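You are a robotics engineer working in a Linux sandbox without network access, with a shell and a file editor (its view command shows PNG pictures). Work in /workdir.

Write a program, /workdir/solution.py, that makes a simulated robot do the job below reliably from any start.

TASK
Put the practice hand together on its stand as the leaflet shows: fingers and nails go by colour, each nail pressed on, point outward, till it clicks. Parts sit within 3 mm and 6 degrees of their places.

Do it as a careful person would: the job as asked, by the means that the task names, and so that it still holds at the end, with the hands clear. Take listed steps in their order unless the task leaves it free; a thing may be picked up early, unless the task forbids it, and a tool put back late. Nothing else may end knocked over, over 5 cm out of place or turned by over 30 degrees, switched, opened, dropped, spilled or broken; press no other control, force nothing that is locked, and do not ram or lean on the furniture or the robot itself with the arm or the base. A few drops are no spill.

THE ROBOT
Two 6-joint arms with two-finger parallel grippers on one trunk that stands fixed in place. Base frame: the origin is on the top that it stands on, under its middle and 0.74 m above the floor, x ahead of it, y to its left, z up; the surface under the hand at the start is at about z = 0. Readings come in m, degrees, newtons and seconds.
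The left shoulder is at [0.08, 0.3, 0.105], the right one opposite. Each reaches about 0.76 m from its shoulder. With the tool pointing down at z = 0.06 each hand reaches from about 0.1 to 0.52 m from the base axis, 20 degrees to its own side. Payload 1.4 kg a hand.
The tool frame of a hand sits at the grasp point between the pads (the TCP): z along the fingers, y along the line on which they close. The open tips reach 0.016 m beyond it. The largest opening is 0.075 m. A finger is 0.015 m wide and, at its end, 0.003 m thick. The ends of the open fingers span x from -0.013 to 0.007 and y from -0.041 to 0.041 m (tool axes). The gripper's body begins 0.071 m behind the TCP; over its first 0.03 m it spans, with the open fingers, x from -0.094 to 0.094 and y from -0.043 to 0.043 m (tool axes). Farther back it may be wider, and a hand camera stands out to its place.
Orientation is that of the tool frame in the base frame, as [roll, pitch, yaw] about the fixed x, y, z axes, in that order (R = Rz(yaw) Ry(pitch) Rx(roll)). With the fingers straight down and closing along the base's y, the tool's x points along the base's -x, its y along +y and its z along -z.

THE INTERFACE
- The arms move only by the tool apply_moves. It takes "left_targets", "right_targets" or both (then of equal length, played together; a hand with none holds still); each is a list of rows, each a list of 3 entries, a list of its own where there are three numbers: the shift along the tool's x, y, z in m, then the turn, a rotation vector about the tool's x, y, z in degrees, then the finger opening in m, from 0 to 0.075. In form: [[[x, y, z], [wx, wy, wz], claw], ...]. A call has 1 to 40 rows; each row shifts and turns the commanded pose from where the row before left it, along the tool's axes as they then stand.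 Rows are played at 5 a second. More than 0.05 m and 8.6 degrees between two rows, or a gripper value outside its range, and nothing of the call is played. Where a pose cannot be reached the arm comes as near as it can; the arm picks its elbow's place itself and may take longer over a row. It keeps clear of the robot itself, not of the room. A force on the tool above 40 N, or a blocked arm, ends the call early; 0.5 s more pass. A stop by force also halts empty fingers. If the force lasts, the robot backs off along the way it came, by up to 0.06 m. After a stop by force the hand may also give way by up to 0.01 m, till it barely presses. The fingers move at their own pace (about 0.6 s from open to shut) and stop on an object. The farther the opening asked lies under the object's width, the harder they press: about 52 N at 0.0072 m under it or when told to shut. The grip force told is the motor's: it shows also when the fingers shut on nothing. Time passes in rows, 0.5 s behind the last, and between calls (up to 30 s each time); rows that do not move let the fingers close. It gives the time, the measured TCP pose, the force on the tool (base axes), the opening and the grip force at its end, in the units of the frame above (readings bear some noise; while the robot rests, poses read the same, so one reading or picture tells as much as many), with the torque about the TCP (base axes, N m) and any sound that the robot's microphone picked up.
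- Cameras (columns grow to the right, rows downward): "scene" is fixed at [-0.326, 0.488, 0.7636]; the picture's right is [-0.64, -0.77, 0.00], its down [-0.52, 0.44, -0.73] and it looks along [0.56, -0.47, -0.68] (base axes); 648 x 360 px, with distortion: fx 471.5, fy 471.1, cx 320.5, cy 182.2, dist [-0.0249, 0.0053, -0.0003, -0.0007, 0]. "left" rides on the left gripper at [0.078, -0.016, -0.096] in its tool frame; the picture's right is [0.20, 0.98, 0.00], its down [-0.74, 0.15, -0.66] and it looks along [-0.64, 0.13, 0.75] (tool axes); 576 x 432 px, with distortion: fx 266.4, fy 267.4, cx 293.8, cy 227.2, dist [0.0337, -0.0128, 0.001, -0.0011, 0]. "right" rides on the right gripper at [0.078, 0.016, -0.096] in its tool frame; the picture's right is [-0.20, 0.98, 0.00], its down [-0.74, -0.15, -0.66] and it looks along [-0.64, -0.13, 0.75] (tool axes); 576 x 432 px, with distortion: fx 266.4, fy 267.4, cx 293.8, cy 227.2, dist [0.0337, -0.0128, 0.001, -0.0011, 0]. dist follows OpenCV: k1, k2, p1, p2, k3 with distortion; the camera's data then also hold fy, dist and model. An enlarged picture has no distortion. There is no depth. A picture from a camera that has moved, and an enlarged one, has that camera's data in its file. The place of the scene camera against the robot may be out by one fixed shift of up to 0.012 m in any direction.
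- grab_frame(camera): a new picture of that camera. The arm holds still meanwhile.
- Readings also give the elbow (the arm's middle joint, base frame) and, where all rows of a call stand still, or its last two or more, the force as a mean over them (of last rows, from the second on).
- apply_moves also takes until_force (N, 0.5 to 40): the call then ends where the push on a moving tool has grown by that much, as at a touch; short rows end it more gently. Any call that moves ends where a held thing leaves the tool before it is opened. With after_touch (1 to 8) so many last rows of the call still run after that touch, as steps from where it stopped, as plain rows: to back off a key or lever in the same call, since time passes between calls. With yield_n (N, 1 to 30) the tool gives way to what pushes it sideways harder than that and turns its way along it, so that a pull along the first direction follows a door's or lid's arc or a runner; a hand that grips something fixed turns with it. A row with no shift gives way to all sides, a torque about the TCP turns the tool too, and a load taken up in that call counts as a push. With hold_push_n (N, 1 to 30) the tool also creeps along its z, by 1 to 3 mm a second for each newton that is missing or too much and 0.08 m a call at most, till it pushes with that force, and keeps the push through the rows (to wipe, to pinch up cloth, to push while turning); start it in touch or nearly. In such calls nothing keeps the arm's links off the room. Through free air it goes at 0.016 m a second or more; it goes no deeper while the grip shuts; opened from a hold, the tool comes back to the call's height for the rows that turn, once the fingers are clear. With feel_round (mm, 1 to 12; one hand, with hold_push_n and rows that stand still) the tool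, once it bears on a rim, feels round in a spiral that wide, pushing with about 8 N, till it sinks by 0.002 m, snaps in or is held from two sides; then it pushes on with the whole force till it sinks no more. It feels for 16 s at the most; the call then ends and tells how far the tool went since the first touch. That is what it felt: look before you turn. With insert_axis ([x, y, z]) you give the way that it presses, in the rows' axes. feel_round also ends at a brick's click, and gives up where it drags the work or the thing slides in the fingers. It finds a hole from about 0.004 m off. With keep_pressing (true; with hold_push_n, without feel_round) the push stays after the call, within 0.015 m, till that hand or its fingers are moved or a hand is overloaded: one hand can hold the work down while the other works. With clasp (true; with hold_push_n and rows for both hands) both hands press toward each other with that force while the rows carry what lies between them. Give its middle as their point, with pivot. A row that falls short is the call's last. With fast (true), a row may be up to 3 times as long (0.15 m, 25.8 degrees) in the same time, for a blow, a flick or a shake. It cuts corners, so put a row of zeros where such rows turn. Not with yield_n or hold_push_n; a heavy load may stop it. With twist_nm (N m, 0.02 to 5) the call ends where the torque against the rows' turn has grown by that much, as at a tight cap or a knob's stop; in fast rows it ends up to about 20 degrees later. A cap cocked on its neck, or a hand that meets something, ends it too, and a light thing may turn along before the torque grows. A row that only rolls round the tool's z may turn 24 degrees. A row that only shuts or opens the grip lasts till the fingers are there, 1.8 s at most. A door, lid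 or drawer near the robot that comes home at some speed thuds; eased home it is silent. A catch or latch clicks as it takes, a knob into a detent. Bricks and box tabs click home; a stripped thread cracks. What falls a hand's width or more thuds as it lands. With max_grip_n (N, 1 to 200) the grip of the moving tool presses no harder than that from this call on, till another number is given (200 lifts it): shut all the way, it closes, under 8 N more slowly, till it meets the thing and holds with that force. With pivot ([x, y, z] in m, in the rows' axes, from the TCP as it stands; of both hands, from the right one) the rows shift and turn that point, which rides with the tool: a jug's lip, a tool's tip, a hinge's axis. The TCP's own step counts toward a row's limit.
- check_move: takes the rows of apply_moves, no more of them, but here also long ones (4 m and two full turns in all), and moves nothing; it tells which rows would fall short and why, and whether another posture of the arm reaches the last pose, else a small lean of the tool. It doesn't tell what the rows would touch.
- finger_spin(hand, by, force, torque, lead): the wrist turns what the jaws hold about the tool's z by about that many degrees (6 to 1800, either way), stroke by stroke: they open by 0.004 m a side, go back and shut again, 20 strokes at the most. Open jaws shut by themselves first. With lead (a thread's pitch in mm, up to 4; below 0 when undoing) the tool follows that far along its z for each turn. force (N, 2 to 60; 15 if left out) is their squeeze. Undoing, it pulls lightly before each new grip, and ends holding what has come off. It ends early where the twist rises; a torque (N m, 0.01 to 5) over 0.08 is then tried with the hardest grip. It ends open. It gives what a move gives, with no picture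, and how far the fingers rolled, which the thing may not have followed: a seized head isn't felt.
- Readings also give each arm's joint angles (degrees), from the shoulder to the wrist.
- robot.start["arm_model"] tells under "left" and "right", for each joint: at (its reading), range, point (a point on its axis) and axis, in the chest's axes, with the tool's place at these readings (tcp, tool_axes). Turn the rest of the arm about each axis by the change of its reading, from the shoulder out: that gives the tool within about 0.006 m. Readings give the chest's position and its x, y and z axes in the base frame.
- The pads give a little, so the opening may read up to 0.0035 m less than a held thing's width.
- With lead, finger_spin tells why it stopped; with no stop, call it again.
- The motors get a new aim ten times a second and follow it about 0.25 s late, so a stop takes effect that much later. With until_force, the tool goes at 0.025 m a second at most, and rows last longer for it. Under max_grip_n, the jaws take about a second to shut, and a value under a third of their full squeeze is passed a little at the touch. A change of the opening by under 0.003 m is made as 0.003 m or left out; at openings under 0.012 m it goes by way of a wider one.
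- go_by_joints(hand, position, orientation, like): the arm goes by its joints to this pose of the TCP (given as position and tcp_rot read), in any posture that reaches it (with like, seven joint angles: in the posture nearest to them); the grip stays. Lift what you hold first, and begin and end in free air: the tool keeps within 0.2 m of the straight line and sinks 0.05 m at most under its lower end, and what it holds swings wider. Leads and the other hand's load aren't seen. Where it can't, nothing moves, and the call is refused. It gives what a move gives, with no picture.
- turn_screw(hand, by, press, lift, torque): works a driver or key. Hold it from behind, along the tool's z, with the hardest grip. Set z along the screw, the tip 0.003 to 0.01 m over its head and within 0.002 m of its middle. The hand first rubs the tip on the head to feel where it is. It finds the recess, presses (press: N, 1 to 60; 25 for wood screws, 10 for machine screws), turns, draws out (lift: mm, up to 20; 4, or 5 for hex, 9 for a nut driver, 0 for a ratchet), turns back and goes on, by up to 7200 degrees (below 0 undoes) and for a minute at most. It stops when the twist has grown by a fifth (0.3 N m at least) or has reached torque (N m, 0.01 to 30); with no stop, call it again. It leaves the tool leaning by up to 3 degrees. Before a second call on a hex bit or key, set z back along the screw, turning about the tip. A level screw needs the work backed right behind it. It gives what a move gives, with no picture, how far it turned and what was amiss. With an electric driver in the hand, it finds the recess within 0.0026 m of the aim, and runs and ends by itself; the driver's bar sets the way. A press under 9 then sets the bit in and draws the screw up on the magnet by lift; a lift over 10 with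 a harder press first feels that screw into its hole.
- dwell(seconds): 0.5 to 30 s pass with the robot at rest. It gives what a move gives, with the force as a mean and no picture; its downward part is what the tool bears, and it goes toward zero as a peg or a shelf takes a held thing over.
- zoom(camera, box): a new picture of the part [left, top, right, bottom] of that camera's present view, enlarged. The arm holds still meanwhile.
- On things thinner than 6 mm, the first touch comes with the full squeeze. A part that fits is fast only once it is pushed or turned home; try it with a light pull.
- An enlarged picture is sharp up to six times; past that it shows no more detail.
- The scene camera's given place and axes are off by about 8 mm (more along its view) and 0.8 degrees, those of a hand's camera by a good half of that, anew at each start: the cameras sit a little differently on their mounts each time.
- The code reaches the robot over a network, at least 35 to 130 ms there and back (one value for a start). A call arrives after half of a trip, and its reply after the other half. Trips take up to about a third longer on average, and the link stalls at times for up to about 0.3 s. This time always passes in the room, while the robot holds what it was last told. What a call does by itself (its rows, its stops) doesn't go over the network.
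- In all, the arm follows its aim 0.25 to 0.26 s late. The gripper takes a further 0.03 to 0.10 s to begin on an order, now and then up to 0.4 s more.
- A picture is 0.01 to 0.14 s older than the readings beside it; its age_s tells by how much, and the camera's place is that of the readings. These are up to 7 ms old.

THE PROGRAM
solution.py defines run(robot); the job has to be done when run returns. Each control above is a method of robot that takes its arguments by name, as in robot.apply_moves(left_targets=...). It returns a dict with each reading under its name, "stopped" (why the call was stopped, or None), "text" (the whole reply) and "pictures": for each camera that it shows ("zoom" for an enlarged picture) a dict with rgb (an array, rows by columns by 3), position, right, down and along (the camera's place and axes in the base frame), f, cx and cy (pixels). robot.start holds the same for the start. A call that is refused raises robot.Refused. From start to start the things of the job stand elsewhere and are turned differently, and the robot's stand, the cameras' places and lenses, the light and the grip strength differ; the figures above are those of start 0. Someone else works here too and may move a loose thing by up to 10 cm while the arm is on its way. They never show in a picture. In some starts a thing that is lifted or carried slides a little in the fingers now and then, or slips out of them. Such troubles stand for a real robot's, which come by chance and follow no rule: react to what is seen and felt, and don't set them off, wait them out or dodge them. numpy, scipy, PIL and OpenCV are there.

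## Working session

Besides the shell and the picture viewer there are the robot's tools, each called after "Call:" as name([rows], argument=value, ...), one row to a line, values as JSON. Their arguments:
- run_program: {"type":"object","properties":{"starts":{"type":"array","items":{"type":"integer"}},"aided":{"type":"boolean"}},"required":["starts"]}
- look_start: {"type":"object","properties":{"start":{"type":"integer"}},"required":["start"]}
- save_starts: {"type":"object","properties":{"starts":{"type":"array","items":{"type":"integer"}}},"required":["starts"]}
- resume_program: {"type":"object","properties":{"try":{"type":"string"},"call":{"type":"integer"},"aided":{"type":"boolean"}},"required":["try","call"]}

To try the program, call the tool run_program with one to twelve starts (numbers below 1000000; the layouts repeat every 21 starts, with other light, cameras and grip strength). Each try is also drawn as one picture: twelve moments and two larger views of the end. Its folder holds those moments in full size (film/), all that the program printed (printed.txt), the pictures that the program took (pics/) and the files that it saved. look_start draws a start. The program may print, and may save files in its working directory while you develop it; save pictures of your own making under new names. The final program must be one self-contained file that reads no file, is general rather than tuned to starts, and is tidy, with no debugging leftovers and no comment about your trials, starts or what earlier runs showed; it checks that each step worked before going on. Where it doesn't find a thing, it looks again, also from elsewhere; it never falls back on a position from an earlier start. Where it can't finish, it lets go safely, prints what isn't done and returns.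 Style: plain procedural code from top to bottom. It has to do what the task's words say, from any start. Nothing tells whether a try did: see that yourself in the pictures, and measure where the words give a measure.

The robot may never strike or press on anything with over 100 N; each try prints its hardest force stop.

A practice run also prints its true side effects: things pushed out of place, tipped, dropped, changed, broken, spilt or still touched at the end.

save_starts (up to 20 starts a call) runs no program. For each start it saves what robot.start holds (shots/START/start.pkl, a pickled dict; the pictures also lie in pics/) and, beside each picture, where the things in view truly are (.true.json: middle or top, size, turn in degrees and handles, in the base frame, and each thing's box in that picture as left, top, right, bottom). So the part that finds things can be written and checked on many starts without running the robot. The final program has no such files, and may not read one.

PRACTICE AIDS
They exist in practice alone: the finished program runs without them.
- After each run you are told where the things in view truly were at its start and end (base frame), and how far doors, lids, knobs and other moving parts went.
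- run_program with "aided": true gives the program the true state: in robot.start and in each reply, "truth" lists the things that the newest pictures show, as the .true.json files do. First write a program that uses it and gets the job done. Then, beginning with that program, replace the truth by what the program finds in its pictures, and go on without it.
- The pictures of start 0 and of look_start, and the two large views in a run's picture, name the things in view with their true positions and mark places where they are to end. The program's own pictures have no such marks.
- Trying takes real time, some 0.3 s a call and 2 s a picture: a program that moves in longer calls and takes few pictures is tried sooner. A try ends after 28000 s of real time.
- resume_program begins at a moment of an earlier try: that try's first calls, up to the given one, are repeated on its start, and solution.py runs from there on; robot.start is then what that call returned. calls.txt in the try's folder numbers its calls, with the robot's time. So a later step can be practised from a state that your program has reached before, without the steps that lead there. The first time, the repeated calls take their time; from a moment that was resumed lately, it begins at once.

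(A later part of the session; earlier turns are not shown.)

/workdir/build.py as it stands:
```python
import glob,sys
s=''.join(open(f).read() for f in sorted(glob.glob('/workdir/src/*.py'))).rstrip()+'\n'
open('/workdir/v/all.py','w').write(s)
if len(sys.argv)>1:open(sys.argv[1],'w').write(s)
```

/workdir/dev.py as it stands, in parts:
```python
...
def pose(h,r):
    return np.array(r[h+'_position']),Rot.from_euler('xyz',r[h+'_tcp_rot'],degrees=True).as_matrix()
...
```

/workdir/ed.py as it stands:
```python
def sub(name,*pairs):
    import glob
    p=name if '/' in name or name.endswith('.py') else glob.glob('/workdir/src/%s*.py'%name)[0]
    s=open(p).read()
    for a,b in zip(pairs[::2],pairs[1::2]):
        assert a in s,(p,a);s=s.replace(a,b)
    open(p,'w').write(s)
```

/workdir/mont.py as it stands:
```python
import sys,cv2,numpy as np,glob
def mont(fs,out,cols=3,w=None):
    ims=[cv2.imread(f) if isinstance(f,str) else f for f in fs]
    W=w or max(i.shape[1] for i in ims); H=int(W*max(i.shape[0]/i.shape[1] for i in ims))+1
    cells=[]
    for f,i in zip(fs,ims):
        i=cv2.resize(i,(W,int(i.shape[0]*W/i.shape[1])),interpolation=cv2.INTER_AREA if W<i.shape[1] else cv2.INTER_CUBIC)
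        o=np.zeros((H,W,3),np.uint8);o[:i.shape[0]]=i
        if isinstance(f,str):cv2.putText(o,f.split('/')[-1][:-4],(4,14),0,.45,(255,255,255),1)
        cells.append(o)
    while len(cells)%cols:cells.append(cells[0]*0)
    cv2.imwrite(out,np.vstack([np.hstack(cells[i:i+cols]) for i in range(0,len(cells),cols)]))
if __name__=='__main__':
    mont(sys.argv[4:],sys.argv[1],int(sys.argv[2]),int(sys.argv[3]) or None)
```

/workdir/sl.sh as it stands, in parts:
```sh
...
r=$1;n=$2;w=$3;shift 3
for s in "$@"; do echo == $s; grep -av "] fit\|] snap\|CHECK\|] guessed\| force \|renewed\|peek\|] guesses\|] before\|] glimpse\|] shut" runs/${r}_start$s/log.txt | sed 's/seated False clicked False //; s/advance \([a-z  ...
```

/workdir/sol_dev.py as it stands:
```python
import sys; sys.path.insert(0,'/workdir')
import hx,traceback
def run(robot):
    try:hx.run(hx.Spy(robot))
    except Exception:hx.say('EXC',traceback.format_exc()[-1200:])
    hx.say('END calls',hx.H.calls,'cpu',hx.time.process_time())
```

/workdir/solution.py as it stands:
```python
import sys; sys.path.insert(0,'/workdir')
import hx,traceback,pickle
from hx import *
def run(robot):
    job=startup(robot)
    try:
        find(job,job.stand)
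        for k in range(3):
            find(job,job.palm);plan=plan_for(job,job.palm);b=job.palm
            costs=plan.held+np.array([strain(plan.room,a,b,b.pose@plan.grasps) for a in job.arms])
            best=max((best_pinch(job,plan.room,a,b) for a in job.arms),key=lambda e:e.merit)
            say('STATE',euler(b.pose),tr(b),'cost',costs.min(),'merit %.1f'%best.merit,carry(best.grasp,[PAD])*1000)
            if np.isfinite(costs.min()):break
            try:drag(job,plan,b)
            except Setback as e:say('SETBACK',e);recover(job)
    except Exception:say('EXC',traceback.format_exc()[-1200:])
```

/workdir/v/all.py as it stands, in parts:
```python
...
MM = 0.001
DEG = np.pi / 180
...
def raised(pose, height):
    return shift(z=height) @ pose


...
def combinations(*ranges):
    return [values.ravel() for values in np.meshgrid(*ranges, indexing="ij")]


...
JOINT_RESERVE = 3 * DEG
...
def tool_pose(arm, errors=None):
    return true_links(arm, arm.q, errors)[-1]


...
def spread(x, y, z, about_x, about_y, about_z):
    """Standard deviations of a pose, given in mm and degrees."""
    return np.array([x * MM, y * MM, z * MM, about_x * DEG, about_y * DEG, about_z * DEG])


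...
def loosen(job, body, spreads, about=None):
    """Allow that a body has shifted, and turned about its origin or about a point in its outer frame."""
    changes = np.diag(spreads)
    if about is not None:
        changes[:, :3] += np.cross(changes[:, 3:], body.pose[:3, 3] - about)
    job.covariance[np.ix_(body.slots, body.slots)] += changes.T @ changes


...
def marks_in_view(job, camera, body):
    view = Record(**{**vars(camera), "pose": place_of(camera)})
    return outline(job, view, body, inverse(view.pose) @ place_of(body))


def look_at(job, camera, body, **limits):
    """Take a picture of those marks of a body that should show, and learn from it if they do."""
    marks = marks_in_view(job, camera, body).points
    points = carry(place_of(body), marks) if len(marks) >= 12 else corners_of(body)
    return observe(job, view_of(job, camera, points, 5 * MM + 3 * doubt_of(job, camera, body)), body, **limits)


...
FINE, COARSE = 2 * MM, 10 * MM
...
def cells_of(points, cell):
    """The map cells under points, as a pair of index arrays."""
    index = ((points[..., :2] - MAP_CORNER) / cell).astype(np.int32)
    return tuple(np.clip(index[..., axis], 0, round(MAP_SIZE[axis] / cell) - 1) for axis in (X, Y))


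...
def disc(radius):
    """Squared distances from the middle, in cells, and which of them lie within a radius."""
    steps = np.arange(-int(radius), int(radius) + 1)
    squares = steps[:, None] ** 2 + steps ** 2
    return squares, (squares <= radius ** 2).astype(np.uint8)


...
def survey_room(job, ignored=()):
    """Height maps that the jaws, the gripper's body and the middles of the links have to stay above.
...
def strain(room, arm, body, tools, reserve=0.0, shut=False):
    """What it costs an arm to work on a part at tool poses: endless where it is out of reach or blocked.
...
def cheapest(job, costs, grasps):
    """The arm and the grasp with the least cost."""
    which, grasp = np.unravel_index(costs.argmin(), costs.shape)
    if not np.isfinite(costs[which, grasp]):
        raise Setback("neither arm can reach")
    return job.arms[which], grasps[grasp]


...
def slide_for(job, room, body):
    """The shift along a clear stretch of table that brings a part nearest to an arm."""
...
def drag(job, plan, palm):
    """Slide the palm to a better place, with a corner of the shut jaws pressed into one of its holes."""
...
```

Call:
run_program(starts=[511,498,499], aided=true)

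```text
start 511: the program ran to its end; ended at 224 s after 115 calls; force stops 0; side effects: none; picture: runs/048_start511/film.png
truly, at the start (base frame, m): hand stand middle [0.48, -0.054, 0.015], turned -1.0 degrees; practice palm middle [0.72, -0.03, 0.011], turned -162.0 degrees; red ball thumb middle [0.04, 0.078, 0.008], turned 95.0 degrees; yellow ball finger middle [0.289, 0.07, 0.008], turned 0.0 degrees; green ball finger middle [0.142, 0.179, 0.008], turned -53.0 degrees; blue ball finger middle [0.369, 0.141, 0.008], turned 115.0 degrees; purple ball finger middle [0.21, 0.059, 0.008], turned 169.0 degrees; red almond nail middle [0.293, 0.142, 0.006], turned -117.0 degrees; yellow almond nail middle [0.156, 0.01, 0.006], turned 57.0 degrees; green almond nail middle [0.339, 0.041, 0.006], turned -22.0 degrees; blue almond nail middle [0.238, -0.005, 0.006], turned 26.0 degrees; purple almond nail middle [0.174, -0.036, 0.005], turned -72.0 degrees; leaflet middle [0.59, -0.332, 0.133], turned 172.0 degrees; tip holder middle [0.217, -0.074, 0.01], turned -7.0 degrees
truly, at the end (base frame, m): hand stand middle [0.48, -0.054, 0.015], turned -1.0 degrees; practice palm middle [0.663, -0.088, 0.011], turned -137.0 degrees; red ball thumb middle [0.04, 0.078, 0.008], turned 95.0 degrees; yellow ball finger middle [0.289, 0.07, 0.008], turned 0.0 degrees; blue ball finger middle [0.369, 0.141, 0.008], turned 115.0 degrees; purple ball finger middle [0.21, 0.059, 0.008], turned 169.0 degrees; yellow almond nail middle [0.156, 0.01, 0.006], turned 57.0 degrees; green almond nail middle [0.339, 0.041, 0.006], turned -22.0 degrees; blue almond nail middle [0.238, -0.005, 0.006], turned 26.0 degrees; purple almond nail middle [0.174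, -0.036, 0.005], turned -72.0 degrees; leaflet middle [0.59, -0.332, 0.133], turned 172.0 degrees; tip holder middle [0.217, -0.074, 0.01], turned -7.0 degrees

start 498: the program ran to its end; ended at 209 s after 121 calls; force stops 0; side effects: none; picture: runs/048_start498/film.png
truly, at the start (base frame, m): hand stand middle [0.488, -0.037, 0.015], turned 5.0 degrees; practice palm middle [0.753, 0.042, 0.011], turned 115.0 degrees; red ball thumb middle [0.231, -0.161, 0.008], turned -89.0 degrees; yellow ball finger middle [0.317, 0.17, 0.008], turned 21.0 degrees; green ball finger middle [0.202, 0.166, 0.008], turned 75.0 degrees; blue ball finger middle [0.375, 0.158, 0.008], turned -13.0 degrees; purple ball finger middle [0.197, 0.032, 0.008], turned 32.0 degrees; red almond nail middle [0.321, -0.154, 0.006], turned 138.0 degrees; yellow almond nail middle [0.257, 0.083, 0.006], turned -43.0 degrees; green almond nail middle [0.33, -0.009, 0.006], turned -147.0 degrees; blue almond nail middle [0.247, -0.113, 0.006], turned -116.0 degrees; purple almond nail middle [0.148, -0.178, 0.006], turned -81.0 degrees; leaflet middle [0.512, -0.32, 0.133], turned -176.0 degrees; tip holder middle [0.245, -0.047, 0.01], turned 0.0 degrees
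truly, at the end (base frame, m): hand stand middle [0.487, -0.037, 0.015], turned 5.0 degrees; practice palm middle [0.518, 0.19, 0.011], turned 104.0 degrees; red ball thumb middle [0.231, -0.161, 0.008], turned -89.0 degrees; green ball finger middle [0.202, 0.166, 0.008], turned 75.0 degrees; blue ball finger middle [0.375, 0.158, 0.008], turned -13.0 degrees; purple ball finger middle [0.197, 0.032, 0.008], turned 32.0 degrees; red almond nail middle [0.321, -0.154, 0.006], turned 138.0 degrees; yellow almond nail middle [0.257, 0.083, 0.006], turned -43.0 degrees; green almond nail middle [0.33, -0.009, 0.006], turned -147.0 degrees; blue almond nail middle [0.247, -0.113, 0.006], turned -116.0 degrees; purple almond nail middle [0.148, -0.178, 0.006], turned -81.0 degrees; tip holder middle [0.245, -0.047, 0.01], turned 0.0 degrees; leaflet middle [0.512, -0.32, 0.133], turned -176.0 degrees

start 499: the program ran to its end; ended at 129 s after 81 calls; force stops 0; side effects: none; picture: runs/048_start499/film.png
truly, at the start (base frame, m): hand stand middle [0.492, -0.023, 0.015], turned 1.0 degrees; practice palm middle [0.749, -0.074, 0.011], turned -65.0 degrees; red ball thumb middle [0.113, 0.144, 0.008], turned -121.0 degrees; yellow ball finger middle [0.371, 0.189, 0.008], turned 17.0 degrees; green ball finger middle [0.114, 0.04, 0.008], turned 5.0 degrees; blue ball finger middle [0.338, 0.082, 0.008], turned -1.0 degrees; purple ball finger middle [0.208, 0.083, 0.008], turned 113.0 degrees; red almond nail middle [0.322, -0.136, 0.006], turned -23.0 degrees; yellow almond nail middle [0.2, -0.092, 0.006], turned 28.0 degrees; green almond nail middle [0.424, 0.148, 0.006], turned 11.0 degrees; blue almond nail middle [0.248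, -0.123, 0.006], turned -18.0 degrees; purple almond nail middle [0.223, 0.152, 0.006], turned -30.0 degrees; leaflet middle [0.517, -0.346, 0.133], turned -174.0 degrees; tip holder middle [0.245, -0.047, 0.01], turned 0.0 degrees
truly, at the end (base frame, m): hand stand middle [0.49, -0.024, 0.015], turned 0.0 degrees; practice palm middle [0.671, -0.117, 0.011], turned -65.0 degrees; red ball thumb middle [0.113, 0.144, 0.008], turned -121.0 degrees; yellow ball finger middle [0.371, 0.189, 0.008], turned 17.0 degrees; green ball finger middle [0.114, 0.04, 0.008], turned 5.0 degrees; blue ball finger middle [0.338, 0.082, 0.008], turned -1.0 degrees; purple ball finger middle [0.171, 0.024, 0.008], turned 107.0 degrees; yellow almond nail middle [0.2, -0.092, 0.006], turned 28.0 degrees; green almond nail middle [0.424, 0.148, 0.006], turned 11.0 degrees; blue almond nail middle [0.248, -0.123, 0.006], turned -18.0 degrees; purple almond nail middle [0.223, 0.152, 0.006], turned -30.0 degrees; leaflet middle [0.517, -0.346, 0.133], turned -174.0 degrees; tip holder middle [0.245, -0.047, 0.01], turned 0.0 degrees
```

```bash
cd /workdir && for s in 511 498 499; do echo == $s; grep -a "STATE\|drag\|pressed\|SETBACK\|EXC\|Error\|STOP\|TEXT" runs/048_start$s/log.txt | sed 's/  */ /g' | cut -c1-190; done
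```

```text
== 511
[161] STATE [ 711.7 -32.7 -0. -162.5 -0. 0.1] T [720. -30. 11.] yaw -162 tilt 0 cost inf merit 0.2 [[41. 47.2 12.1]]
[161] drag right [-80. 138.6 0. ] [ 10.2 21.4 32.8 -101.8 -42.6 140.3] T [720. -30. 11.] yaw -162 tilt 0
[173] SETBACK the palm is not where it was
[181] STATE [ 714.6 -32.9 -0. -162.5 -0. 0.1] T [720. -30. 11.] yaw -162 tilt 0 cost inf merit 0.2 [[41. 47.2 14.7]]
[181] drag right [-77.1 -91.9 0. ] [ 8.7 21.5 33.8 128.3 37.4 143.1] T [720. -30. 11.] yaw -162 tilt 0
[187] SETBACK the palm is not where it was
[194] STATE [ 723.1 -36.2 0.1 -162.9 -0.1 0.1] T [720. -30. 11.] yaw -162 tilt 0 cost inf merit 0.1 [[41. 47.1 12.8]]
[194] drag right [ -80.3 -114.7 0. ] [ 10.8 -17.2 32.4 98. 47.2 156.5] T [720. -30. 11.] yaw -162 tilt 0
[214] pressed T [719. -30. 10.] yaw -162 tilt 1 [719.9 -26.6 10.6]
[220] dragged T [663. -88. 10.] yaw -137 tilt 0 [ 641.1 -111.6 8.3]
== 498
[103] STATE [746.2 46.9 0. 114.7 -0.1 -0. ] T [753. 42. 11.] yaw 115 tilt 0 cost inf merit -0.5 [[41.4 48.4 13.3]]
[103] drag left [-113.1 113.1 0. ] [ 4.7 30.4 31.3 175.9 51.5 141.9] T [753. 42. 11.] yaw 115 tilt 0
[132] pressed T [752. 42. 11.] yaw 115 tilt 0 [724.8 35.8 14. ]
[139] dragged T [658. 98. 10.] yaw 99 tilt 0 [610.1 122.6 16.4]
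[145] STATE [653. 103.7 0. 99.1 -0. -0. ] T [658. 98. 11.] yaw 99 tilt 0 cost inf merit 1.4 [[25.5 58.5 12.8]]
[145] drag left [-27.8 157.6 0. ] [ -4.7 27.6 33.4 -128.7 40.1 142.9] T [658. 98. 11.] yaw 99 tilt 0
[159] pressed T [658. 98. 11.] yaw 99 tilt 0 [635.7 97.2 16.7]
[166] dragged T [643. 156. 11.] yaw 90 tilt 0 [622.4 170.9 15.7]
[175] STATE [637.4 166.1 0. 90.1 -0.1 -0.1] T [642. 159. 11.] yaw 90 tilt 0 cost inf merit 2.2 [[ 0. -55.5 14.3]]
[175] drag left [-154.5 41.4 0. ] [ 1.8 -12.1 34.8 -176. 31.3 147.5] T [642. 159. 11.] yaw 90 tilt 0
[199] pressed T [642. 159. 11.] yaw 90 tilt 0 [654.2 161.9 17.6]
[206] dragged T [518. 190. 11.] yaw 104 tilt 0 [520.8 199.6 19.3]
== 499
[96] STATE [755.7 -77.8 -0. -65.2 -0.1 0. ] T [749. -74. 11.] yaw -65 tilt 0 cost inf merit 0.3 [[ -0. -69.4 13.8]]
[96] drag right [-107.2 -90. 0. ] [ -2.1 -32. 30.4 -3.4 56.6 150.7] T [749. -74. 11.] yaw -65 tilt 0
[110] pressed T [749. -74. 11.] yaw -65 tilt 0 [734.6 -92.8 14.3]
[116] dragged T [ 671. -117. 10.] yaw -65 tilt 0 [ 631.4 -153.1 14.8]
[128] STATE [ 676.8 -122.4 -0. -65.3 -0. 0.1] T [ 671. -117. 11.] yaw -65 tilt 0 cost 2.5187474570943613 merit 2.2 [[ 0. -53.5 13.6]]
```

```bash
cd /workdir && grep -a -B1 "not where" runs/048_start511/log.txt runs/047_start490/log.txt | grep fit | sed 's/  */ /g' | cut -c1-150; python3 mont.py v/a.png 3 500 $(for d in 048_start511 047_start490; do grep -a -B1 "not where" runs/$d/log.txt | grep fit | awk -v d=$d '{printf "runs/%s/f%03d.jpg ", d, $3}'; done)
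```

```text
runs/048_start511/log.txt-[173] fit 34 right palm m0.10 n11 s0.8 [-1. 0.3 0.3 0. 0.1 -0. ]
runs/048_start511/log.txt-[187] fit 36 right palm m0.12 n13 s4.9 [ 0.4 -4.5 3.2 -0.3 -0.3 -0.3]
runs/047_start490/log.txt-[165] fit 35 right palm m0.05 n6 s4.3 [ 3.4 -0.6 3.8 0.5 -0.4 -0.5]
```

View /workdir/v/a.png

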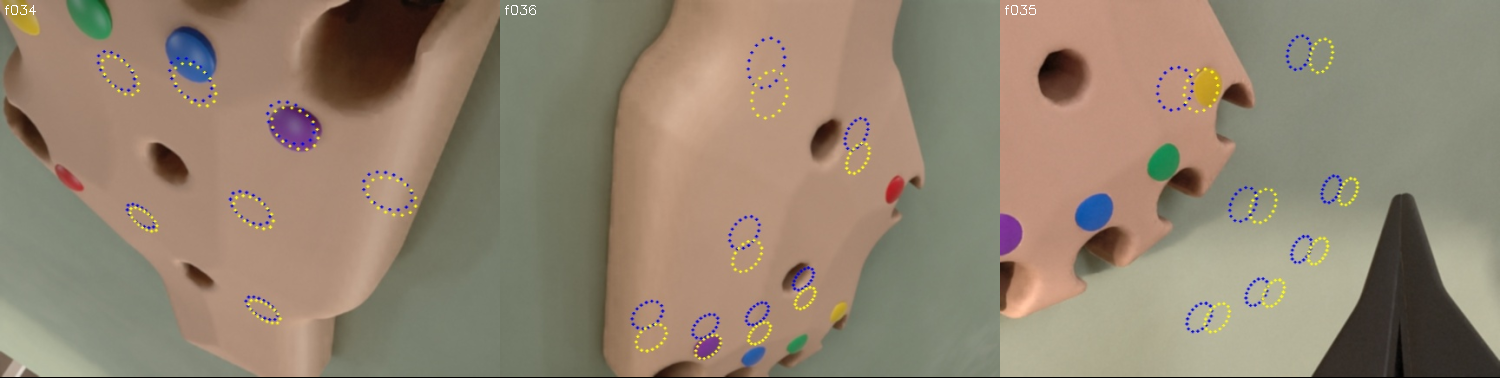

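```bash
cd /workdir && cat > e.py <<'E'
from ed import sub
sub('86','''    """The shift along a clear stretch of table that brings a part nearest to an arm."""
    angles, spans = combinations(np.arange(0, 360, 5) * DEG, np.linspace(0.04, 0.16, 7))
''','''    """The shift along a clear stretch of table that brings a part nearest to an arm; None if there is little to gain."""
    angles, spans = combinations(np.arange(0, 360, 5) * DEG, np.linspace(0, 0.16, 9))
''','disc(8 * MM / FINE)','disc(12 * MM / FINE)',
'''    return slides[np.argmin(distances + crowded[cells_of(swept, FINE)].mean((0, 2)) * 100)]
''','''    costs = distances + 10 * crowded[cells_of(swept, FINE)].mean((0, 2))
    return slides[costs.argmin()] if costs.min() < distances[0] - 0.02 else None
''','def drag(job, plan, palm):','def drag(job, plan, palm, slide):',
'''    slide, count = slide_for(job, plan.room, palm), 20000
''','''    count, room = 20000, survey_room(job)
''','''    costs = [strain(plan.room, arm, palm, along, JOINT_RESERVE / 2, shut=True).sum(0) + 4 * tools[:, Z, X] for arm in job.arms]
    arm, tool = cheapest(job, np.array(costs), tools)
''','''    costs = [strain(room, arm, palm, raised(along[0], 3 * MM), JOINT_RESERVE / 2, shut=True)
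             + strain(plan.room, arm, palm, along[1:], JOINT_RESERVE / 2, shut=True).sum(0) for arm in job.arms]
    arm, tool = cheapest(job, costs + 4 * np.maximum(tools[:, Z, X], -0.5), tools)
''','''    start, palm.seen = tool_pose(arm), False
''','''    start, palm.seen, job.stand.seen = tool_pose(arm), False, False
''','''    if best.merit < -1:
''','''    doubtful = best.merit < 1.2 + len(best.arm.failures) / 2
    slide = slide_for(job, plan.room, body) if body is job.palm and doubtful else None
    if slide is not None:
        drag(job, plan, body, slide)
        return
    if best.merit < -1:
''')
sub('95','''    if body.kind == "nail" and body.pose[Z, Z] > 0.5 and body.hand.width''','''    if not body.hand:
        return
    if body.kind == "nail" and body.pose[Z, Z] > 0.5 and body.hand.width''')
sub('85','''    if len(marks_in_view(job, arm.camera, body).points) >= 12 and not look_at(job, arm.camera, body):
        body.seen = False
''','''    if len(marks_in_view(job, arm.camera, body).points) < 12 or look_at(job, arm.camera, body):
        return
    loosen(job, body, spread(4, 4, 1, 1, 1, 2))
    if not look_at(job, arm.camera, body, least_match=0.7):
        body.seen = False
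''')
E
python3 e.py && python3 build.py && cp sol_dev.py solution.py
```

```text
(no output)
```

Call:
run_program(starts=[474,475,476,477,478,479,480,481,482,490,492,494], aided=true)

```text
start 474: the program ran to its end; ended at 1090 s after 818 calls; force stops 0; side effects: none; picture: runs/049_start474/film.png
truly, at the start (base frame, m): hand stand middle [0.252, -0.058, 0.015], turned -101.0 degrees; practice palm middle [0.297, 0.169, 0.011], turned -118.0 degrees; red ball thumb middle [0.142, -0.277, 0.008], turned -2.0 degrees; yellow ball finger middle [0.232, -0.304, 0.008], turned 82.0 degrees; green ball finger middle [0.321, -0.567, 0.008], turned 66.0 degrees; blue ball finger middle [0.049, -0.148, 0.008], turned -4.0 degrees; purple ball finger middle [0.264, -0.36, 0.008], turned 98.0 degrees; red almond nail middle [0.304, -0.312, 0.006], turned 31.0 degrees; yellow almond nail middle [0.226, -0.429, 0.006], turned 79.0 degrees; green almond nail middle [0.371, -0.229, 0.006], turned 144.0 degrees; blue almond nail middle [0.399, -0.364, 0.005], turned 153.0 degrees; purple almond nail middle [0.375, -0.424, 0.02], turned 101.0 degrees; tip holder middle [0.369, -0.378, 0.01], turned 101.0 degrees; leaflet middle [0.609, -0.062, 0.133], turned -85.0 degrees
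truly, at the end (base frame, m): hand stand middle [0.33, -0.037, 0.015], turned -100.0 degrees; practice palm middle [0.288, -0.03, 0.023], turned -101.0 degrees; red ball thumb middle [0.319, 0.026, 0.02], turned -38.0 degrees; yellow ball finger middle [0.384, -0.009, 0.02], turned -76.0 degrees; green ball finger middle [0.391, -0.044, 0.02], turned -96.0 degrees; blue ball finger middle [0.378, -0.076, 0.02], turned -114.0 degrees; purple ball finger middle [0.35, -0.099, 0.02], turned -135.0 degrees; red almond nail middle [0.334, 0.045, 0.023], turned -38.0 degrees; yellow almond nail middle [0.417, -0.001, 0.023], turned -78.0 degrees; blue almond nail middle [0.41, -0.091, 0.023], turned -115.0 degrees; purple almond nail middle [0.37, -0.118, 0.021], turned -135.0 degrees

start 475: the program ran to its end; ended at 2784 s after 1795 calls; force stops 0; side effects: none; picture: runs/049_start475/film.png
truly, at the start (base frame, m): hand stand middle [0.364, -0.204, 0.015], turned 133.0 degrees; practice palm middle [0.218, 0.024, 0.011], turned 67.0 degrees; red ball thumb middle [0.679, -0.539, 0.008], turned 129.0 degrees; yellow ball finger middle [0.395, -0.441, 0.008], turned 111.0 degrees; green ball finger middle [0.569, -0.578, 0.008], turned -88.0 degrees; blue ball finger middle [0.271, -0.399, 0.008], turned 113.0 degrees; purple ball finger middle [0.464, -0.508, 0.008], turned -136.0 degrees; yellow almond nail middle [0.616, -0.529, 0.006], turned -162.0 degrees; purple almond nail middle [0.547, -0.431, 0.006], turned 168.0 degrees; leaflet middle [0.484, 0.039, 0.133], turned -46.0 degrees; cotton bud pot middle [0.065, 0.631, 0.048], turned -45.0 degrees
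truly, at the end (base frame, m): hand stand middle [0.364, -0.204, 0.015], turned 133.0 degrees; practice palm middle [0.395, -0.174, 0.023], turned 132.0 degrees; red ball thumb middle [0.42, -0.232, 0.02], turned -165.0 degrees; yellow ball finger middle [0.351, -0.262, 0.02], turned 153.0 degrees; green ball finger middle [0.32, -0.247, 0.02], turned 136.0 degrees; blue ball finger middle [0.304, -0.217, 0.02], turned 117.0 degrees; purple ball finger middle [0.235, -0.054, 0.008], turned 35.0 degrees; green almond nail middle [0.202, 0.01, 0.006], turned -127.0 degrees

start 476: the program ran to its end; ended at 1979 s after 1571 calls; force stops 0; side effects: none; picture: runs/049_start476/film.png
truly, at the start (base frame, m): hand stand middle [0.493, -0.023, 0.015], turned 0.0 degrees; practice palm middle [0.749, 0.09, 0.011], turned -125.0 degrees; red ball thumb middle [0.299, 0.193, 0.008], turned -104.0 degrees; yellow ball finger middle [0.285, 0.077, 0.008], turned -11.0 degrees; green ball finger middle [0.098, 0.055, 0.008], turned -92.0 degrees; blue ball finger middle [0.465, 0.18, 0.008], turned 4.0 degrees; purple ball finger middle [0.353, 0.062, 0.008], turned 174.0 degrees; red almond nail middle [0.344, -0.116, 0.006], turned 39.0 degrees; yellow almond nail middle [0.228, -0.128, 0.006], turned 136.0 degrees; green almond nail middle [0.373, -0.039, 0.006], turned 23.0 degrees; blue almond nail middle [0.234, 0.049, 0.006], turned -94.0 degrees; purple almond nail middle [0.168, -0.139, 0.006], turned -123.0 degrees; leaflet middle [0.536, -0.321, 0.133], turned -170.0 degrees; tip holder middle [0.245, -0.047, 0.01], turned 0.0 degrees
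truly, at the end (base frame, m): hand stand middle [0.493, -0.024, 0.015], turned 0.0 degrees; practice palm middle [0.493, -0.066, 0.023], turned -1.0 degrees; red ball thumb middle [0.433, -0.045, 0.02], turned 60.0 degrees; yellow ball finger middle [0.457, 0.025, 0.02], turned 21.0 degrees; green ball finger middle [0.489, 0.039, 0.02], turned 4.0 degrees; blue ball finger middle [0.523, 0.03, 0.02], turned -15.0 degrees; purple ball finger middle [0.55, 0.008, 0.02], turned -33.0 degrees; red almond nail middle [0.412, -0.033, 0.023], turned 61.0 degrees; yellow almond nail middle [0.445, 0.057, 0.022], turned 21.0 degrees; green almond nail middle [0.486, 0.077, 0.023], turned 4.0 degrees; blue almond nail middle [0.532, 0.064, 0.023], turned -13.0 degrees; purple almond nail middle [0.565, 0.031, 0.022], turned -33.0 degrees; leaflet middle [0.536, -0.321, 0.133], turned -170.0 degrees

start 477: the simulator could not run this start; take another

start 478: the program ran to its end; ended at 146 s after 114 calls; force stops 0; side effects: none; picture: runs/049_start478/film.png
truly, at the start (base frame, m): hand stand middle [0.492, -0.023, 0.015], turned 1.0 degrees; practice palm middle [0.749, -0.074, 0.011], turned -65.0 degrees; red ball thumb middle [0.113, 0.144, 0.008], turned -121.0 degrees; yellow ball finger middle [0.371, 0.189, 0.008], turned 17.0 degrees; green ball finger middle [0.114, 0.04, 0.008], turned 5.0 degrees; blue ball finger middle [0.338, 0.082, 0.008], turned -1.0 degrees; purple ball finger middle [0.208, 0.083, 0.008], turned 113.0 degrees; red almond nail middle [0.322, -0.136, 0.006], turned -23.0 degrees; yellow almond nail middle [0.2, -0.092, 0.006], turned 28.0 degrees; green almond nail middle [0.424, 0.148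, 0.006], turned 11.0 degrees; blue almond nail middle [0.248, -0.123, 0.006], turned -18.0 degrees; purple almond nail middle [0.223, 0.152, 0.006], turned -30.0 degrees; leaflet middle [0.517, -0.346, 0.133], turned -174.0 degrees; tip holder middle [0.245, -0.047, 0.01], turned 0.0 degrees
truly, at the end (base frame, m): hand stand middle [0.492, -0.023, 0.015], turned 1.0 degrees; practice palm middle [0.749, -0.074, 0.011], turned -65.0 degrees; red ball thumb middle [0.113, 0.144, 0.008], turned -121.0 degrees; yellow ball finger middle [0.371, 0.189, 0.008], turned 17.0 degrees; green ball finger middle [0.114, 0.04, 0.008], turned 5.0 degrees; blue ball finger middle [0.338, 0.082, 0.008], turned -1.0 degrees; purple ball finger middle [0.208, 0.083, 0.008], turned 113.0 degrees; red almond nail middle [0.322, -0.136, 0.006], turned -23.0 degrees; yellow almond nail middle [0.2, -0.092, 0.006], turned 28.0 degrees; green almond nail middle [0.424, 0.148, 0.006], turned 11.0 degrees; blue almond nail middle [0.248, -0.123, 0.006], turned -18.0 degrees; purple almond nail middle [0.223, 0.152, 0.006], turned -30.0 degrees; leaflet middle [0.517, -0.346, 0.133], turned -174.0 degrees

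start 479: the program ran to its end; ended at 950 s after 679 calls; force stops 0; side effects: none; picture: runs/049_start479/film.png
truly, at the start (base frame, m): hand stand middle [0.398, -0.196, 0.015], turned 134.0 degrees; practice palm middle [0.243, -0.004, 0.011], turned -39.0 degrees; red ball thumb middle [0.53, -0.506, 0.008], turned 168.0 degrees; yellow ball finger middle [0.313, -0.398, 0.008], turned 168.0 degrees; green ball finger middle [0.484, -0.632, 0.008], turned 143.0 degrees; blue ball finger middle [0.357, -0.492, 0.008], turned 47.0 degrees; purple ball finger middle [0.438, -0.459, 0.008], turned 156.0 degrees; red almond nail middle [0.532, -0.329, 0.02], turned 135.0 degrees; yellow almond nail middle [0.718, -0.337, 0.006], turned 110.0 degrees; green almond nail middle [0.484, -0.392, 0.006], turned 169.0 degrees; blue almond nail middle [0.599, -0.219, 0.006], turned -139.0 degrees; purple almond nail middle [0.564, -0.445, 0.006], turned -130.0 degrees; leaflet middle [0.556, 0.057, 0.133], turned -44.0 degrees; cotton bud pot middle [0.065, 0.631, 0.048], turned -45.0 degrees
truly, at the end (base frame, m): hand stand middle [0.398, -0.196, 0.015], turned 134.0 degrees; practice palm middle [0.428, -0.166, 0.023], turned 133.0 degrees; red ball thumb middle [0.456, -0.223, 0.02], turned -162.0 degrees; yellow ball finger middle [0.387, -0.255, 0.02], turned 155.0 degrees; green ball finger middle [0.356, -0.241, 0.02], turned 139.0 degrees; blue ball finger middle [0.339, -0.212, 0.02], turned 121.0 degrees; purple ball finger middle [0.337, -0.177, 0.021], turned 102.0 degrees; red almond nail middle [0.463, -0.246, 0.023], turned -162.0 degrees; yellow almond nail middle [0.718, -0.337, 0.006], turned 110.0 degrees; green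 almond nail middle [0.331, -0.27, 0.022], turned 138.0 degrees; blue almond nail middle [0.309, -0.229, 0.023], turned 120.0 degrees; purple almond nail middle [0.311, -0.183, 0.024], turned 101.0 degrees

start 480: the program ran to its end; ended at 886 s after 671 calls; force stops 0; side effects: none; picture: runs/049_start480/film.png
truly, at the start (base frame, m): hand stand middle [0.318, -0.087, 0.015], turned 89.0 degrees; practice palm middle [0.252, 0.239, 0.011], turned -69.0 degrees; red ball thumb middle [0.071, -0.464, 0.008], turned -111.0 degrees; yellow ball finger middle [0.256, -0.292, 0.008], turned 108.0 degrees; green ball finger middle [0.225, -0.578, 0.008], turned 163.0 degrees; blue ball finger middle [0.151, -0.243, 0.008], turned 83.0 degrees; purple ball finger middle [0.241, -0.365, 0.008], turned -144.0 degrees; red almond nail middle [0.343, -0.309, 0.02], turned 90.0 degrees; green almond nail middle [0.423, -0.256, 0.006], turned 153.0 degrees; blue almond nail middle [0.467, -0.333, 0.006], turned -179.0 degrees; purple almond nail middle [0.434, -0.434, 0.006], turned -117.0 degrees; tip holder middle [0.347, -0.355, 0.01], turned 90.0 degrees; leaflet middle [0.589, -0.052, 0.133], turned -85.0 degrees
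truly, at the end (base frame, m): hand stand middle [0.318, -0.087, 0.015], turned 89.0 degrees; practice palm middle [0.36, -0.087, 0.023], turned 89.0 degrees; red ball thumb middle [0.34, -0.147, 0.02], turned 152.0 degrees; yellow ball finger middle [0.268, -0.122, 0.02], turned 111.0 degrees; green ball finger middle [0.255, -0.09, 0.02], turned 93.0 degrees; blue ball finger middle [0.264, -0.057, 0.02], turned 76.0 degrees; purple ball finger middle [0.287, -0.03, 0.02], turned 56.0 degrees; red almond nail middle [0.328, -0.169, 0.023], turned 152.0 degrees; yellow almond nail middle [0.236, -0.135, 0.023], turned 111.0 degrees; green almond nail middle [0.217, -0.092, 0.023], turned 92.0 degrees; blue almond nail middle [0.23, -0.048, 0.022], turned 76.0 degrees; purple almond nail middle [0.265, -0.015, 0.023], turned 57.0 degrees

start 481: the program ran to its end; ended at 1267 s after 931 calls; force stops 0; side effects: none; picture: runs/049_start481/film.png
truly, at the start (base frame, m): hand stand middle [0.288, 0.171, 0.015], turned 88.0 degrees; practice palm middle [0.299, 0.395, 0.011], turned 114.0 degrees; red ball thumb middle [0.144, -0.15, 0.008], turned -74.0 degrees; yellow ball finger middle [0.303, -0.005, 0.008], turned -71.0 degrees; green ball finger middle [0.264, -0.318, 0.008], turned 0.0 degrees; blue ball finger middle [0.172, -0.007, 0.008], turned 72.0 degrees; purple ball finger middle [0.237, -0.184, 0.008], turned 124.0 degrees; red almond nail middle [0.266, -0.104, 0.006], turned 94.0 degrees; yellow almond nail middle [0.358, -0.319, 0.006], turned 8.0 degrees; green almond nail middle [0.343, -0.063, 0.02], turned 90.0 degrees; blue almond nail middle [0.418, -0.084, 0.006], turned -7.0 degrees; purple almond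 nail middle [0.245, -0.238, 0.006], turned 53.0 degrees; tip holder middle [0.347, -0.155, 0.01], turned 90.0 degrees; leaflet middle [0.598, 0.039, 0.133], turned -77.0 degrees; tall glass middle [0.69, -0.449, 0.075], turned -90.0 degrees
truly, at the end (base frame, m): hand stand middle [0.288, 0.173, 0.015], turned 88.0 degrees; practice palm middle [0.331, 0.172, 0.023], turned 86.0 degrees; red ball thumb middle [0.307, 0.113, 0.02], turned 148.0 degrees; yellow ball finger middle [0.238, 0.14, 0.02], turned 110.0 degrees; green ball finger middle [0.226, 0.174, 0.02], turned 91.0 degrees; blue ball finger middle [0.236, 0.206, 0.02], turned 73.0 degrees; purple ball finger middle [0.26, 0.231, 0.02], turned 56.0 degrees; red almond nail middle [0.295, 0.093, 0.023], turned 148.0 degrees; blue almond nail middle [0.202, 0.216, 0.022], turned 76.0 degrees; purple almond nail middle [0.237, 0.247, 0.023], turned 55.0 degrees

start 482: the program ran to its end; ended at 2704 s after 1739 calls; force stops 0; side effects: none; picture: runs/049_start482/film.png
truly, at the start (base frame, m): hand stand middle [0.323, -0.007, 0.015], turned 90.0 degrees; practice palm middle [0.327, 0.226, 0.011], turned 9.0 degrees; red ball thumb middle [0.429, -0.23, 0.008], turned 6.0 degrees; yellow ball finger middle [0.132, -0.167, 0.008], turned 166.0 degrees; green ball finger middle [0.207, -0.424, 0.008], turned -59.0 degrees; blue ball finger middle [0.126, -0.044, 0.008], turned 177.0 degrees; purple ball finger middle [0.224, -0.272, 0.008], turned 109.0 degrees; red almond nail middle [0.281, -0.179, 0.006], turned 110.0 degrees; green almond nail middle [0.348, -0.144, 0.006], turned -30.0 degrees; purple almond nail middle [0.287, -0.246, 0.006], turned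 22.0 degrees; tip holder middle [0.35, -0.272, 0.01], turned 90.0 degrees; leaflet middle [0.6, -0.039, 0.133], turned -91.0 degrees; art brush middle [0.705, -0.535, 0.125], turned 5.0 degrees; tall glass middle [0.69, -0.549, 0.075], turned -90.0 degrees; art brush middle [0.712, -0.545, 0.126], turned 8.0 degrees; art brush middle [0.697, -0.568, 0.126], turned -72.0 degrees
truly, at the end (base frame, m): hand stand middle [0.323, -0.007, 0.015], turned 90.0 degrees; practice palm middle [0.382, 0.078, 0.025], turned 0.0 degrees; red ball thumb middle [0.157, -0.071, 0.008], turned 178.0 degrees; purple ball finger middle [-0.021, -0.578, 0.008], turned -9.0 degrees; red almond nail middle [0.156, -0.095, 0.01], turned 172.0 degrees

start 490: the program ran to its end; ended at 763 s after 437 calls; force stops 0; side effects: none; picture: runs/049_start490/film.png
truly, at the start (base frame, m): hand stand middle [0.48, -0.054, 0.015], turned -1.0 degrees; practice palm middle [0.72, -0.03, 0.011], turned -162.0 degrees; red ball thumb middle [0.04, 0.078, 0.008], turned 95.0 degrees; yellow ball finger middle [0.289, 0.07, 0.008], turned 0.0 degrees; green ball finger middle [0.142, 0.179, 0.008], turned -53.0 degrees; blue ball finger middle [0.369, 0.141, 0.008], turned 115.0 degrees; purple ball finger middle [0.21, 0.059, 0.008], turned 169.0 degrees; red almond nail middle [0.293, 0.142, 0.006], turned -117.0 degrees; yellow almond nail middle [0.156, 0.01, 0.006], turned 57.0 degrees; green almond nail middle [0.339, 0.041, 0.006], turned -22.0 degrees; blue almond nail middle [0.238, -0.005, 0.006], turned 26.0 degrees; purple almond nail middle [0.174, -0.036, 0.005], turned -72.0 degrees; leaflet middle [0.59, -0.332, 0.133], turned 172.0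 degrees; tip holder middle [0.217, -0.074, 0.01], turned -7.0 degrees
truly, at the end (base frame, m): hand stand middle [0.542, -0.03, 0.015], turned -1.0 degrees; practice palm middle [0.696, -0.102, 0.011], turned -169.0 degrees; red ball thumb middle [0.04, 0.078, 0.008], turned 95.0 degrees; yellow ball finger middle [0.289, 0.07, 0.008], turned 0.0 degrees; green ball finger middle [0.142, 0.179, 0.008], turned -53.0 degrees; blue ball finger middle [0.369, 0.141, 0.008], turned 115.0 degrees; purple ball finger middle [0.21, 0.059, 0.008], turned 169.0 degrees; red almond nail middle [0.293, 0.142, 0.006], turned -117.0 degrees; yellow almond nail middle [0.156, 0.01, 0.006], turned 57.0 degrees; green almond nail middle [0.339, 0.041, 0.006], turned -22.0 degrees; blue almond nail middle [0.238, -0.005, 0.006], turned 26.0 degrees; purple almond nail middle [0.174, -0.036, 0.005], turned -72.0 degrees; art brush middle [-0.035, -0.405, 0.125], turned -85.0 degrees

start 492: the program ran to its end; ended at 2437 s after 1300 calls; force stops 0; side effects: none; picture: runs/049_start492/film.png
truly, at the start (base frame, m): hand stand middle [0.376, 0.197, 0.015], turned 40.0 degrees; practice palm middle [0.533, 0.365, 0.011], turned -67.0 degrees; red ball thumb middle [0.08, -0.123, 0.008], turned -158.0 degrees; yellow ball finger middle [0.164, 0.122, 0.008], turned 44.0 degrees; green ball finger middle [-0.026, 0.116, 0.008], turned -40.0 degrees; blue ball finger middle [0.189, 0.165, 0.008], turned 42.0 degrees; purple ball finger middle [0.138, 0.042, 0.008], turned 50.0 degrees; red almond nail middle [0.342, 0.009, 0.006], turned 21.0 degrees; yellow almond nail middle [0.081, -0.021, 0.006], turned 156.0 degrees; green almond nail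 middle [0.217, 0.058, 0.006], turned -174.0 degrees; blue almond nail middle [0.313, -0.044, 0.006], turned 12.0 degrees; purple almond nail middle [0.346, -0.078, 0.006], turned 20.0 degrees; art brush middle [0.262, -0.452, 0.125], turned -40.0 degrees; art brush middle [0.259, -0.465, 0.126], turned -37.0 degrees; tall glass middle [0.242, -0.452, 0.075], turned -135.0 degrees; art brush middle [0.244, -0.473, 0.126], turned -85.0 degrees
truly, at the end (base frame, m): hand stand middle [0.376, 0.197, 0.015], turned 40.0 degrees; practice palm middle [0.403, 0.165, 0.023], turned 40.0 degrees; red ball thumb middle [0.344, 0.141, 0.02], turned 102.0 degrees; green ball finger middle [-0.026, 0.116, 0.008], turned -40.0 degrees; blue ball finger middle [0.364, 0.257, 0.02], turned 25.0 degrees; purple ball finger middle [0.399, 0.257, 0.02], turned 6.0 degrees; red almond nail middle [0.321, 0.136, 0.022], turned 102.0 degrees; green almond nail middle [0.216, 0.059, 0.006], turned -174.0 degrees; blue almond nail middle [0.349, 0.29, 0.022], turned 27.0 degrees; purple almond nail middle [0.396, 0.284, 0.022], turned 7.0 degrees; art brush middle [0.259, -0.465, 0.126], turned -37.0 degrees; art brush middle [0.262, -0.452, 0.125], turned -40.0 degrees; art brush middle [0.244, -0.473, 0.126], turned -85.0 degrees; art brush middle [0.232, -0.47, 0.126], turned -117.0 degrees; tall glass middle [0.242, -0.452, 0.075], turned -135.0 degrees
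/workdir/v/all.py:2440: UserWarning: Gimbal lock detected. Setting third angle to zero since it is not possible to uniquely determine all angles.
  deliver(job, plan, body.hand)

start 494: the program ran to its end; ended at 1030 s after 793 calls; force stops 0; side effects: none; picture: runs/049_start494/film.png
truly, at the start (base frame, m): hand stand middle [0.342, 0.127, 0.015], turned 96.0 degrees; practice palm middle [0.215, 0.363, 0.011], turned -43.0 degrees; red ball thumb middle [0.137, 0.159, 0.008], turned -165.0 degrees; yellow ball finger middle [0.207, -0.107, 0.008], turned -85.0 degrees; green ball finger middle [0.208, -0.314, 0.008], turned 154.0 degrees; blue ball finger middle [0.205, -0.049, 0.008], turned -58.0 degrees; purple ball finger middle [0.252, -0.157, 0.008], turned 103.0 degrees; red almond nail middle [0.428, -0.068, 0.006], turned -52.0 degrees; yellow almond nail middle [0.354, -0.289, 0.006], turned -170.0 degrees; green almond nail middle [0.277, -0.031, 0.006], turned -124.0 degrees; blue almond nail middle [0.295, -0.159, 0.006], turned 162.0 degrees; tip holder middle [0.343, -0.16, 0.01], turned 85.0 degrees; leaflet middle [0.656, 0.131, 0.133], turned -92.0 degrees; tall glass middle [0.69, -0.449, 0.075], turned -90.0 degrees; art brush middle [0.705, -0.435, 0.125], turned 5.0 degrees; art brush middle [0.697, -0.468, 0.126], turned -72.0 degrees
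truly, at the end (base frame, m): hand stand middle [0.342, 0.127, 0.015], turned 96.0 degrees; practice palm middle [0.384, 0.132, 0.023], turned 96.0 degrees; green ball finger middle [0.28, 0.117, 0.02], turned 99.0 degrees; blue ball finger middle [0.284, 0.15, 0.02], turned 83.0 degrees; purple ball finger middle [0.304, 0.179, 0.02], turned 64.0 degrees; green almond nail middle [0.242, 0.11, 0.023], turned 100.0 degrees; blue almond nail middle [0.249, 0.154, 0.022], turned 84.0 degrees; purple almond nail middle [0.279, 0.191, 0.023], turned 64.0 degrees
```

```bash
cd /workdir && rm -rf src_049 && cp -r src src_049 && cat > st.sh <<'E'
#!/bin/bash
# st.sh run : setbacks and outcome per start
for d in runs/$1_start*; do echo "== ${d##*start} $(grep -a 'END calls' $d/log.txt | cut -c1-30)"; grep -a "SETBACK\|FAILED\|EXC" $d/log.txt | sed 's/^\[[0-9]*\] //; s/ TRUE.*//; s/SETBACK //; s/the //g' | cut -c1-60 | sort | uniq -c | sort -rn | awk '{$1=$1; printf "%s; ", $0}'; echo; grep -a "review.*nail" $d/log.txt | grep -a TRUE | awk '{c=$3; t[c]=$NF} END{for(k in t)printf "%s t%s ",k,t[k]; print ""}'; done
E
chmod +x st.sh; ./st.sh 049
```

```text
== 474 [1090] END calls 818 cpu 89.14
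1 right arm stopped short; 
purple t1 red t4 yellow t1 blue t2 green t1 
== 475 [2784] END calls 1795 cpu 486.
2 something is in way of right hand; 2 green nail is not where it was; 2 FAILED green nail; 1 purple finger slipped out of jaws; 1 green finger is not where it was; 1 FAILED purple nail; 1 FAILED purple finger; 
purple t0 red t2 yellow t2 blue t1 green t24 
== 476 [1979] END calls 1571 cpu 182.
5 something is in way of right hand; 1 right arm was held up; 1 red finger is not where it was; 1 jaws missed purple nail; 1 FAILED purple nail; 
purple t4 red t2 yellow t0 blue t2 green t2 
== 478 [146] END calls 114 cpu 25.539


== 479 [950] END calls 679 cpu 202.57
48 yellow nail is out of reach; 2 FAILED yellow nail; 
purple t7 red t1 blue t2 green t0 
== 480 [886] END calls 671 cpu 86.661

purple t1 red t2 yellow t2 blue t1 green t1 
== 481 [1267] END calls 931 cpu 134.4
1 jaws missed red nail; 
purple t2 red t1 yellow t5 blue t1 green t4 
== 482 [2704] END calls 1739 cpu 305.
5 right arm was held up; 4 palm is nowhere to be seen; 1 purple nail did not go in; 1 purple finger slipped out of jaws; 1 palm is not where it was; 1 jaws missed green finger; 1 green finger slipped out of jaws; 1 FAILED purple finger; 1 FAILED palm; 
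purple t2 red t0 yellow t0 blue t1 green t1 
== 490 [763] END calls 437 cpu 148.96
6 right arm cannot reach; 4 palm is not where it was; 3 jaws stand on palm; 1 FAILED palm; 

== 492 [2437] END calls 1300 cpu 924.
75 left arm finds no free way; 15 right arm finds no free way; 12 left arm stopped short; 4 hands cannot meet; 4 FAILED green finger; 2 something is in way of left hand; 2 jaws missed yellow nail; 1 left arm was held up; 1 jaws stand on yellow nail; 1 FAILED yellow nail; 
purple t0 red t1 yellow t1 blue t0 
== 494 [1030] END calls 793 cpu 98.22

purple t3 red t0 yellow t3 blue t2 green t2 
```

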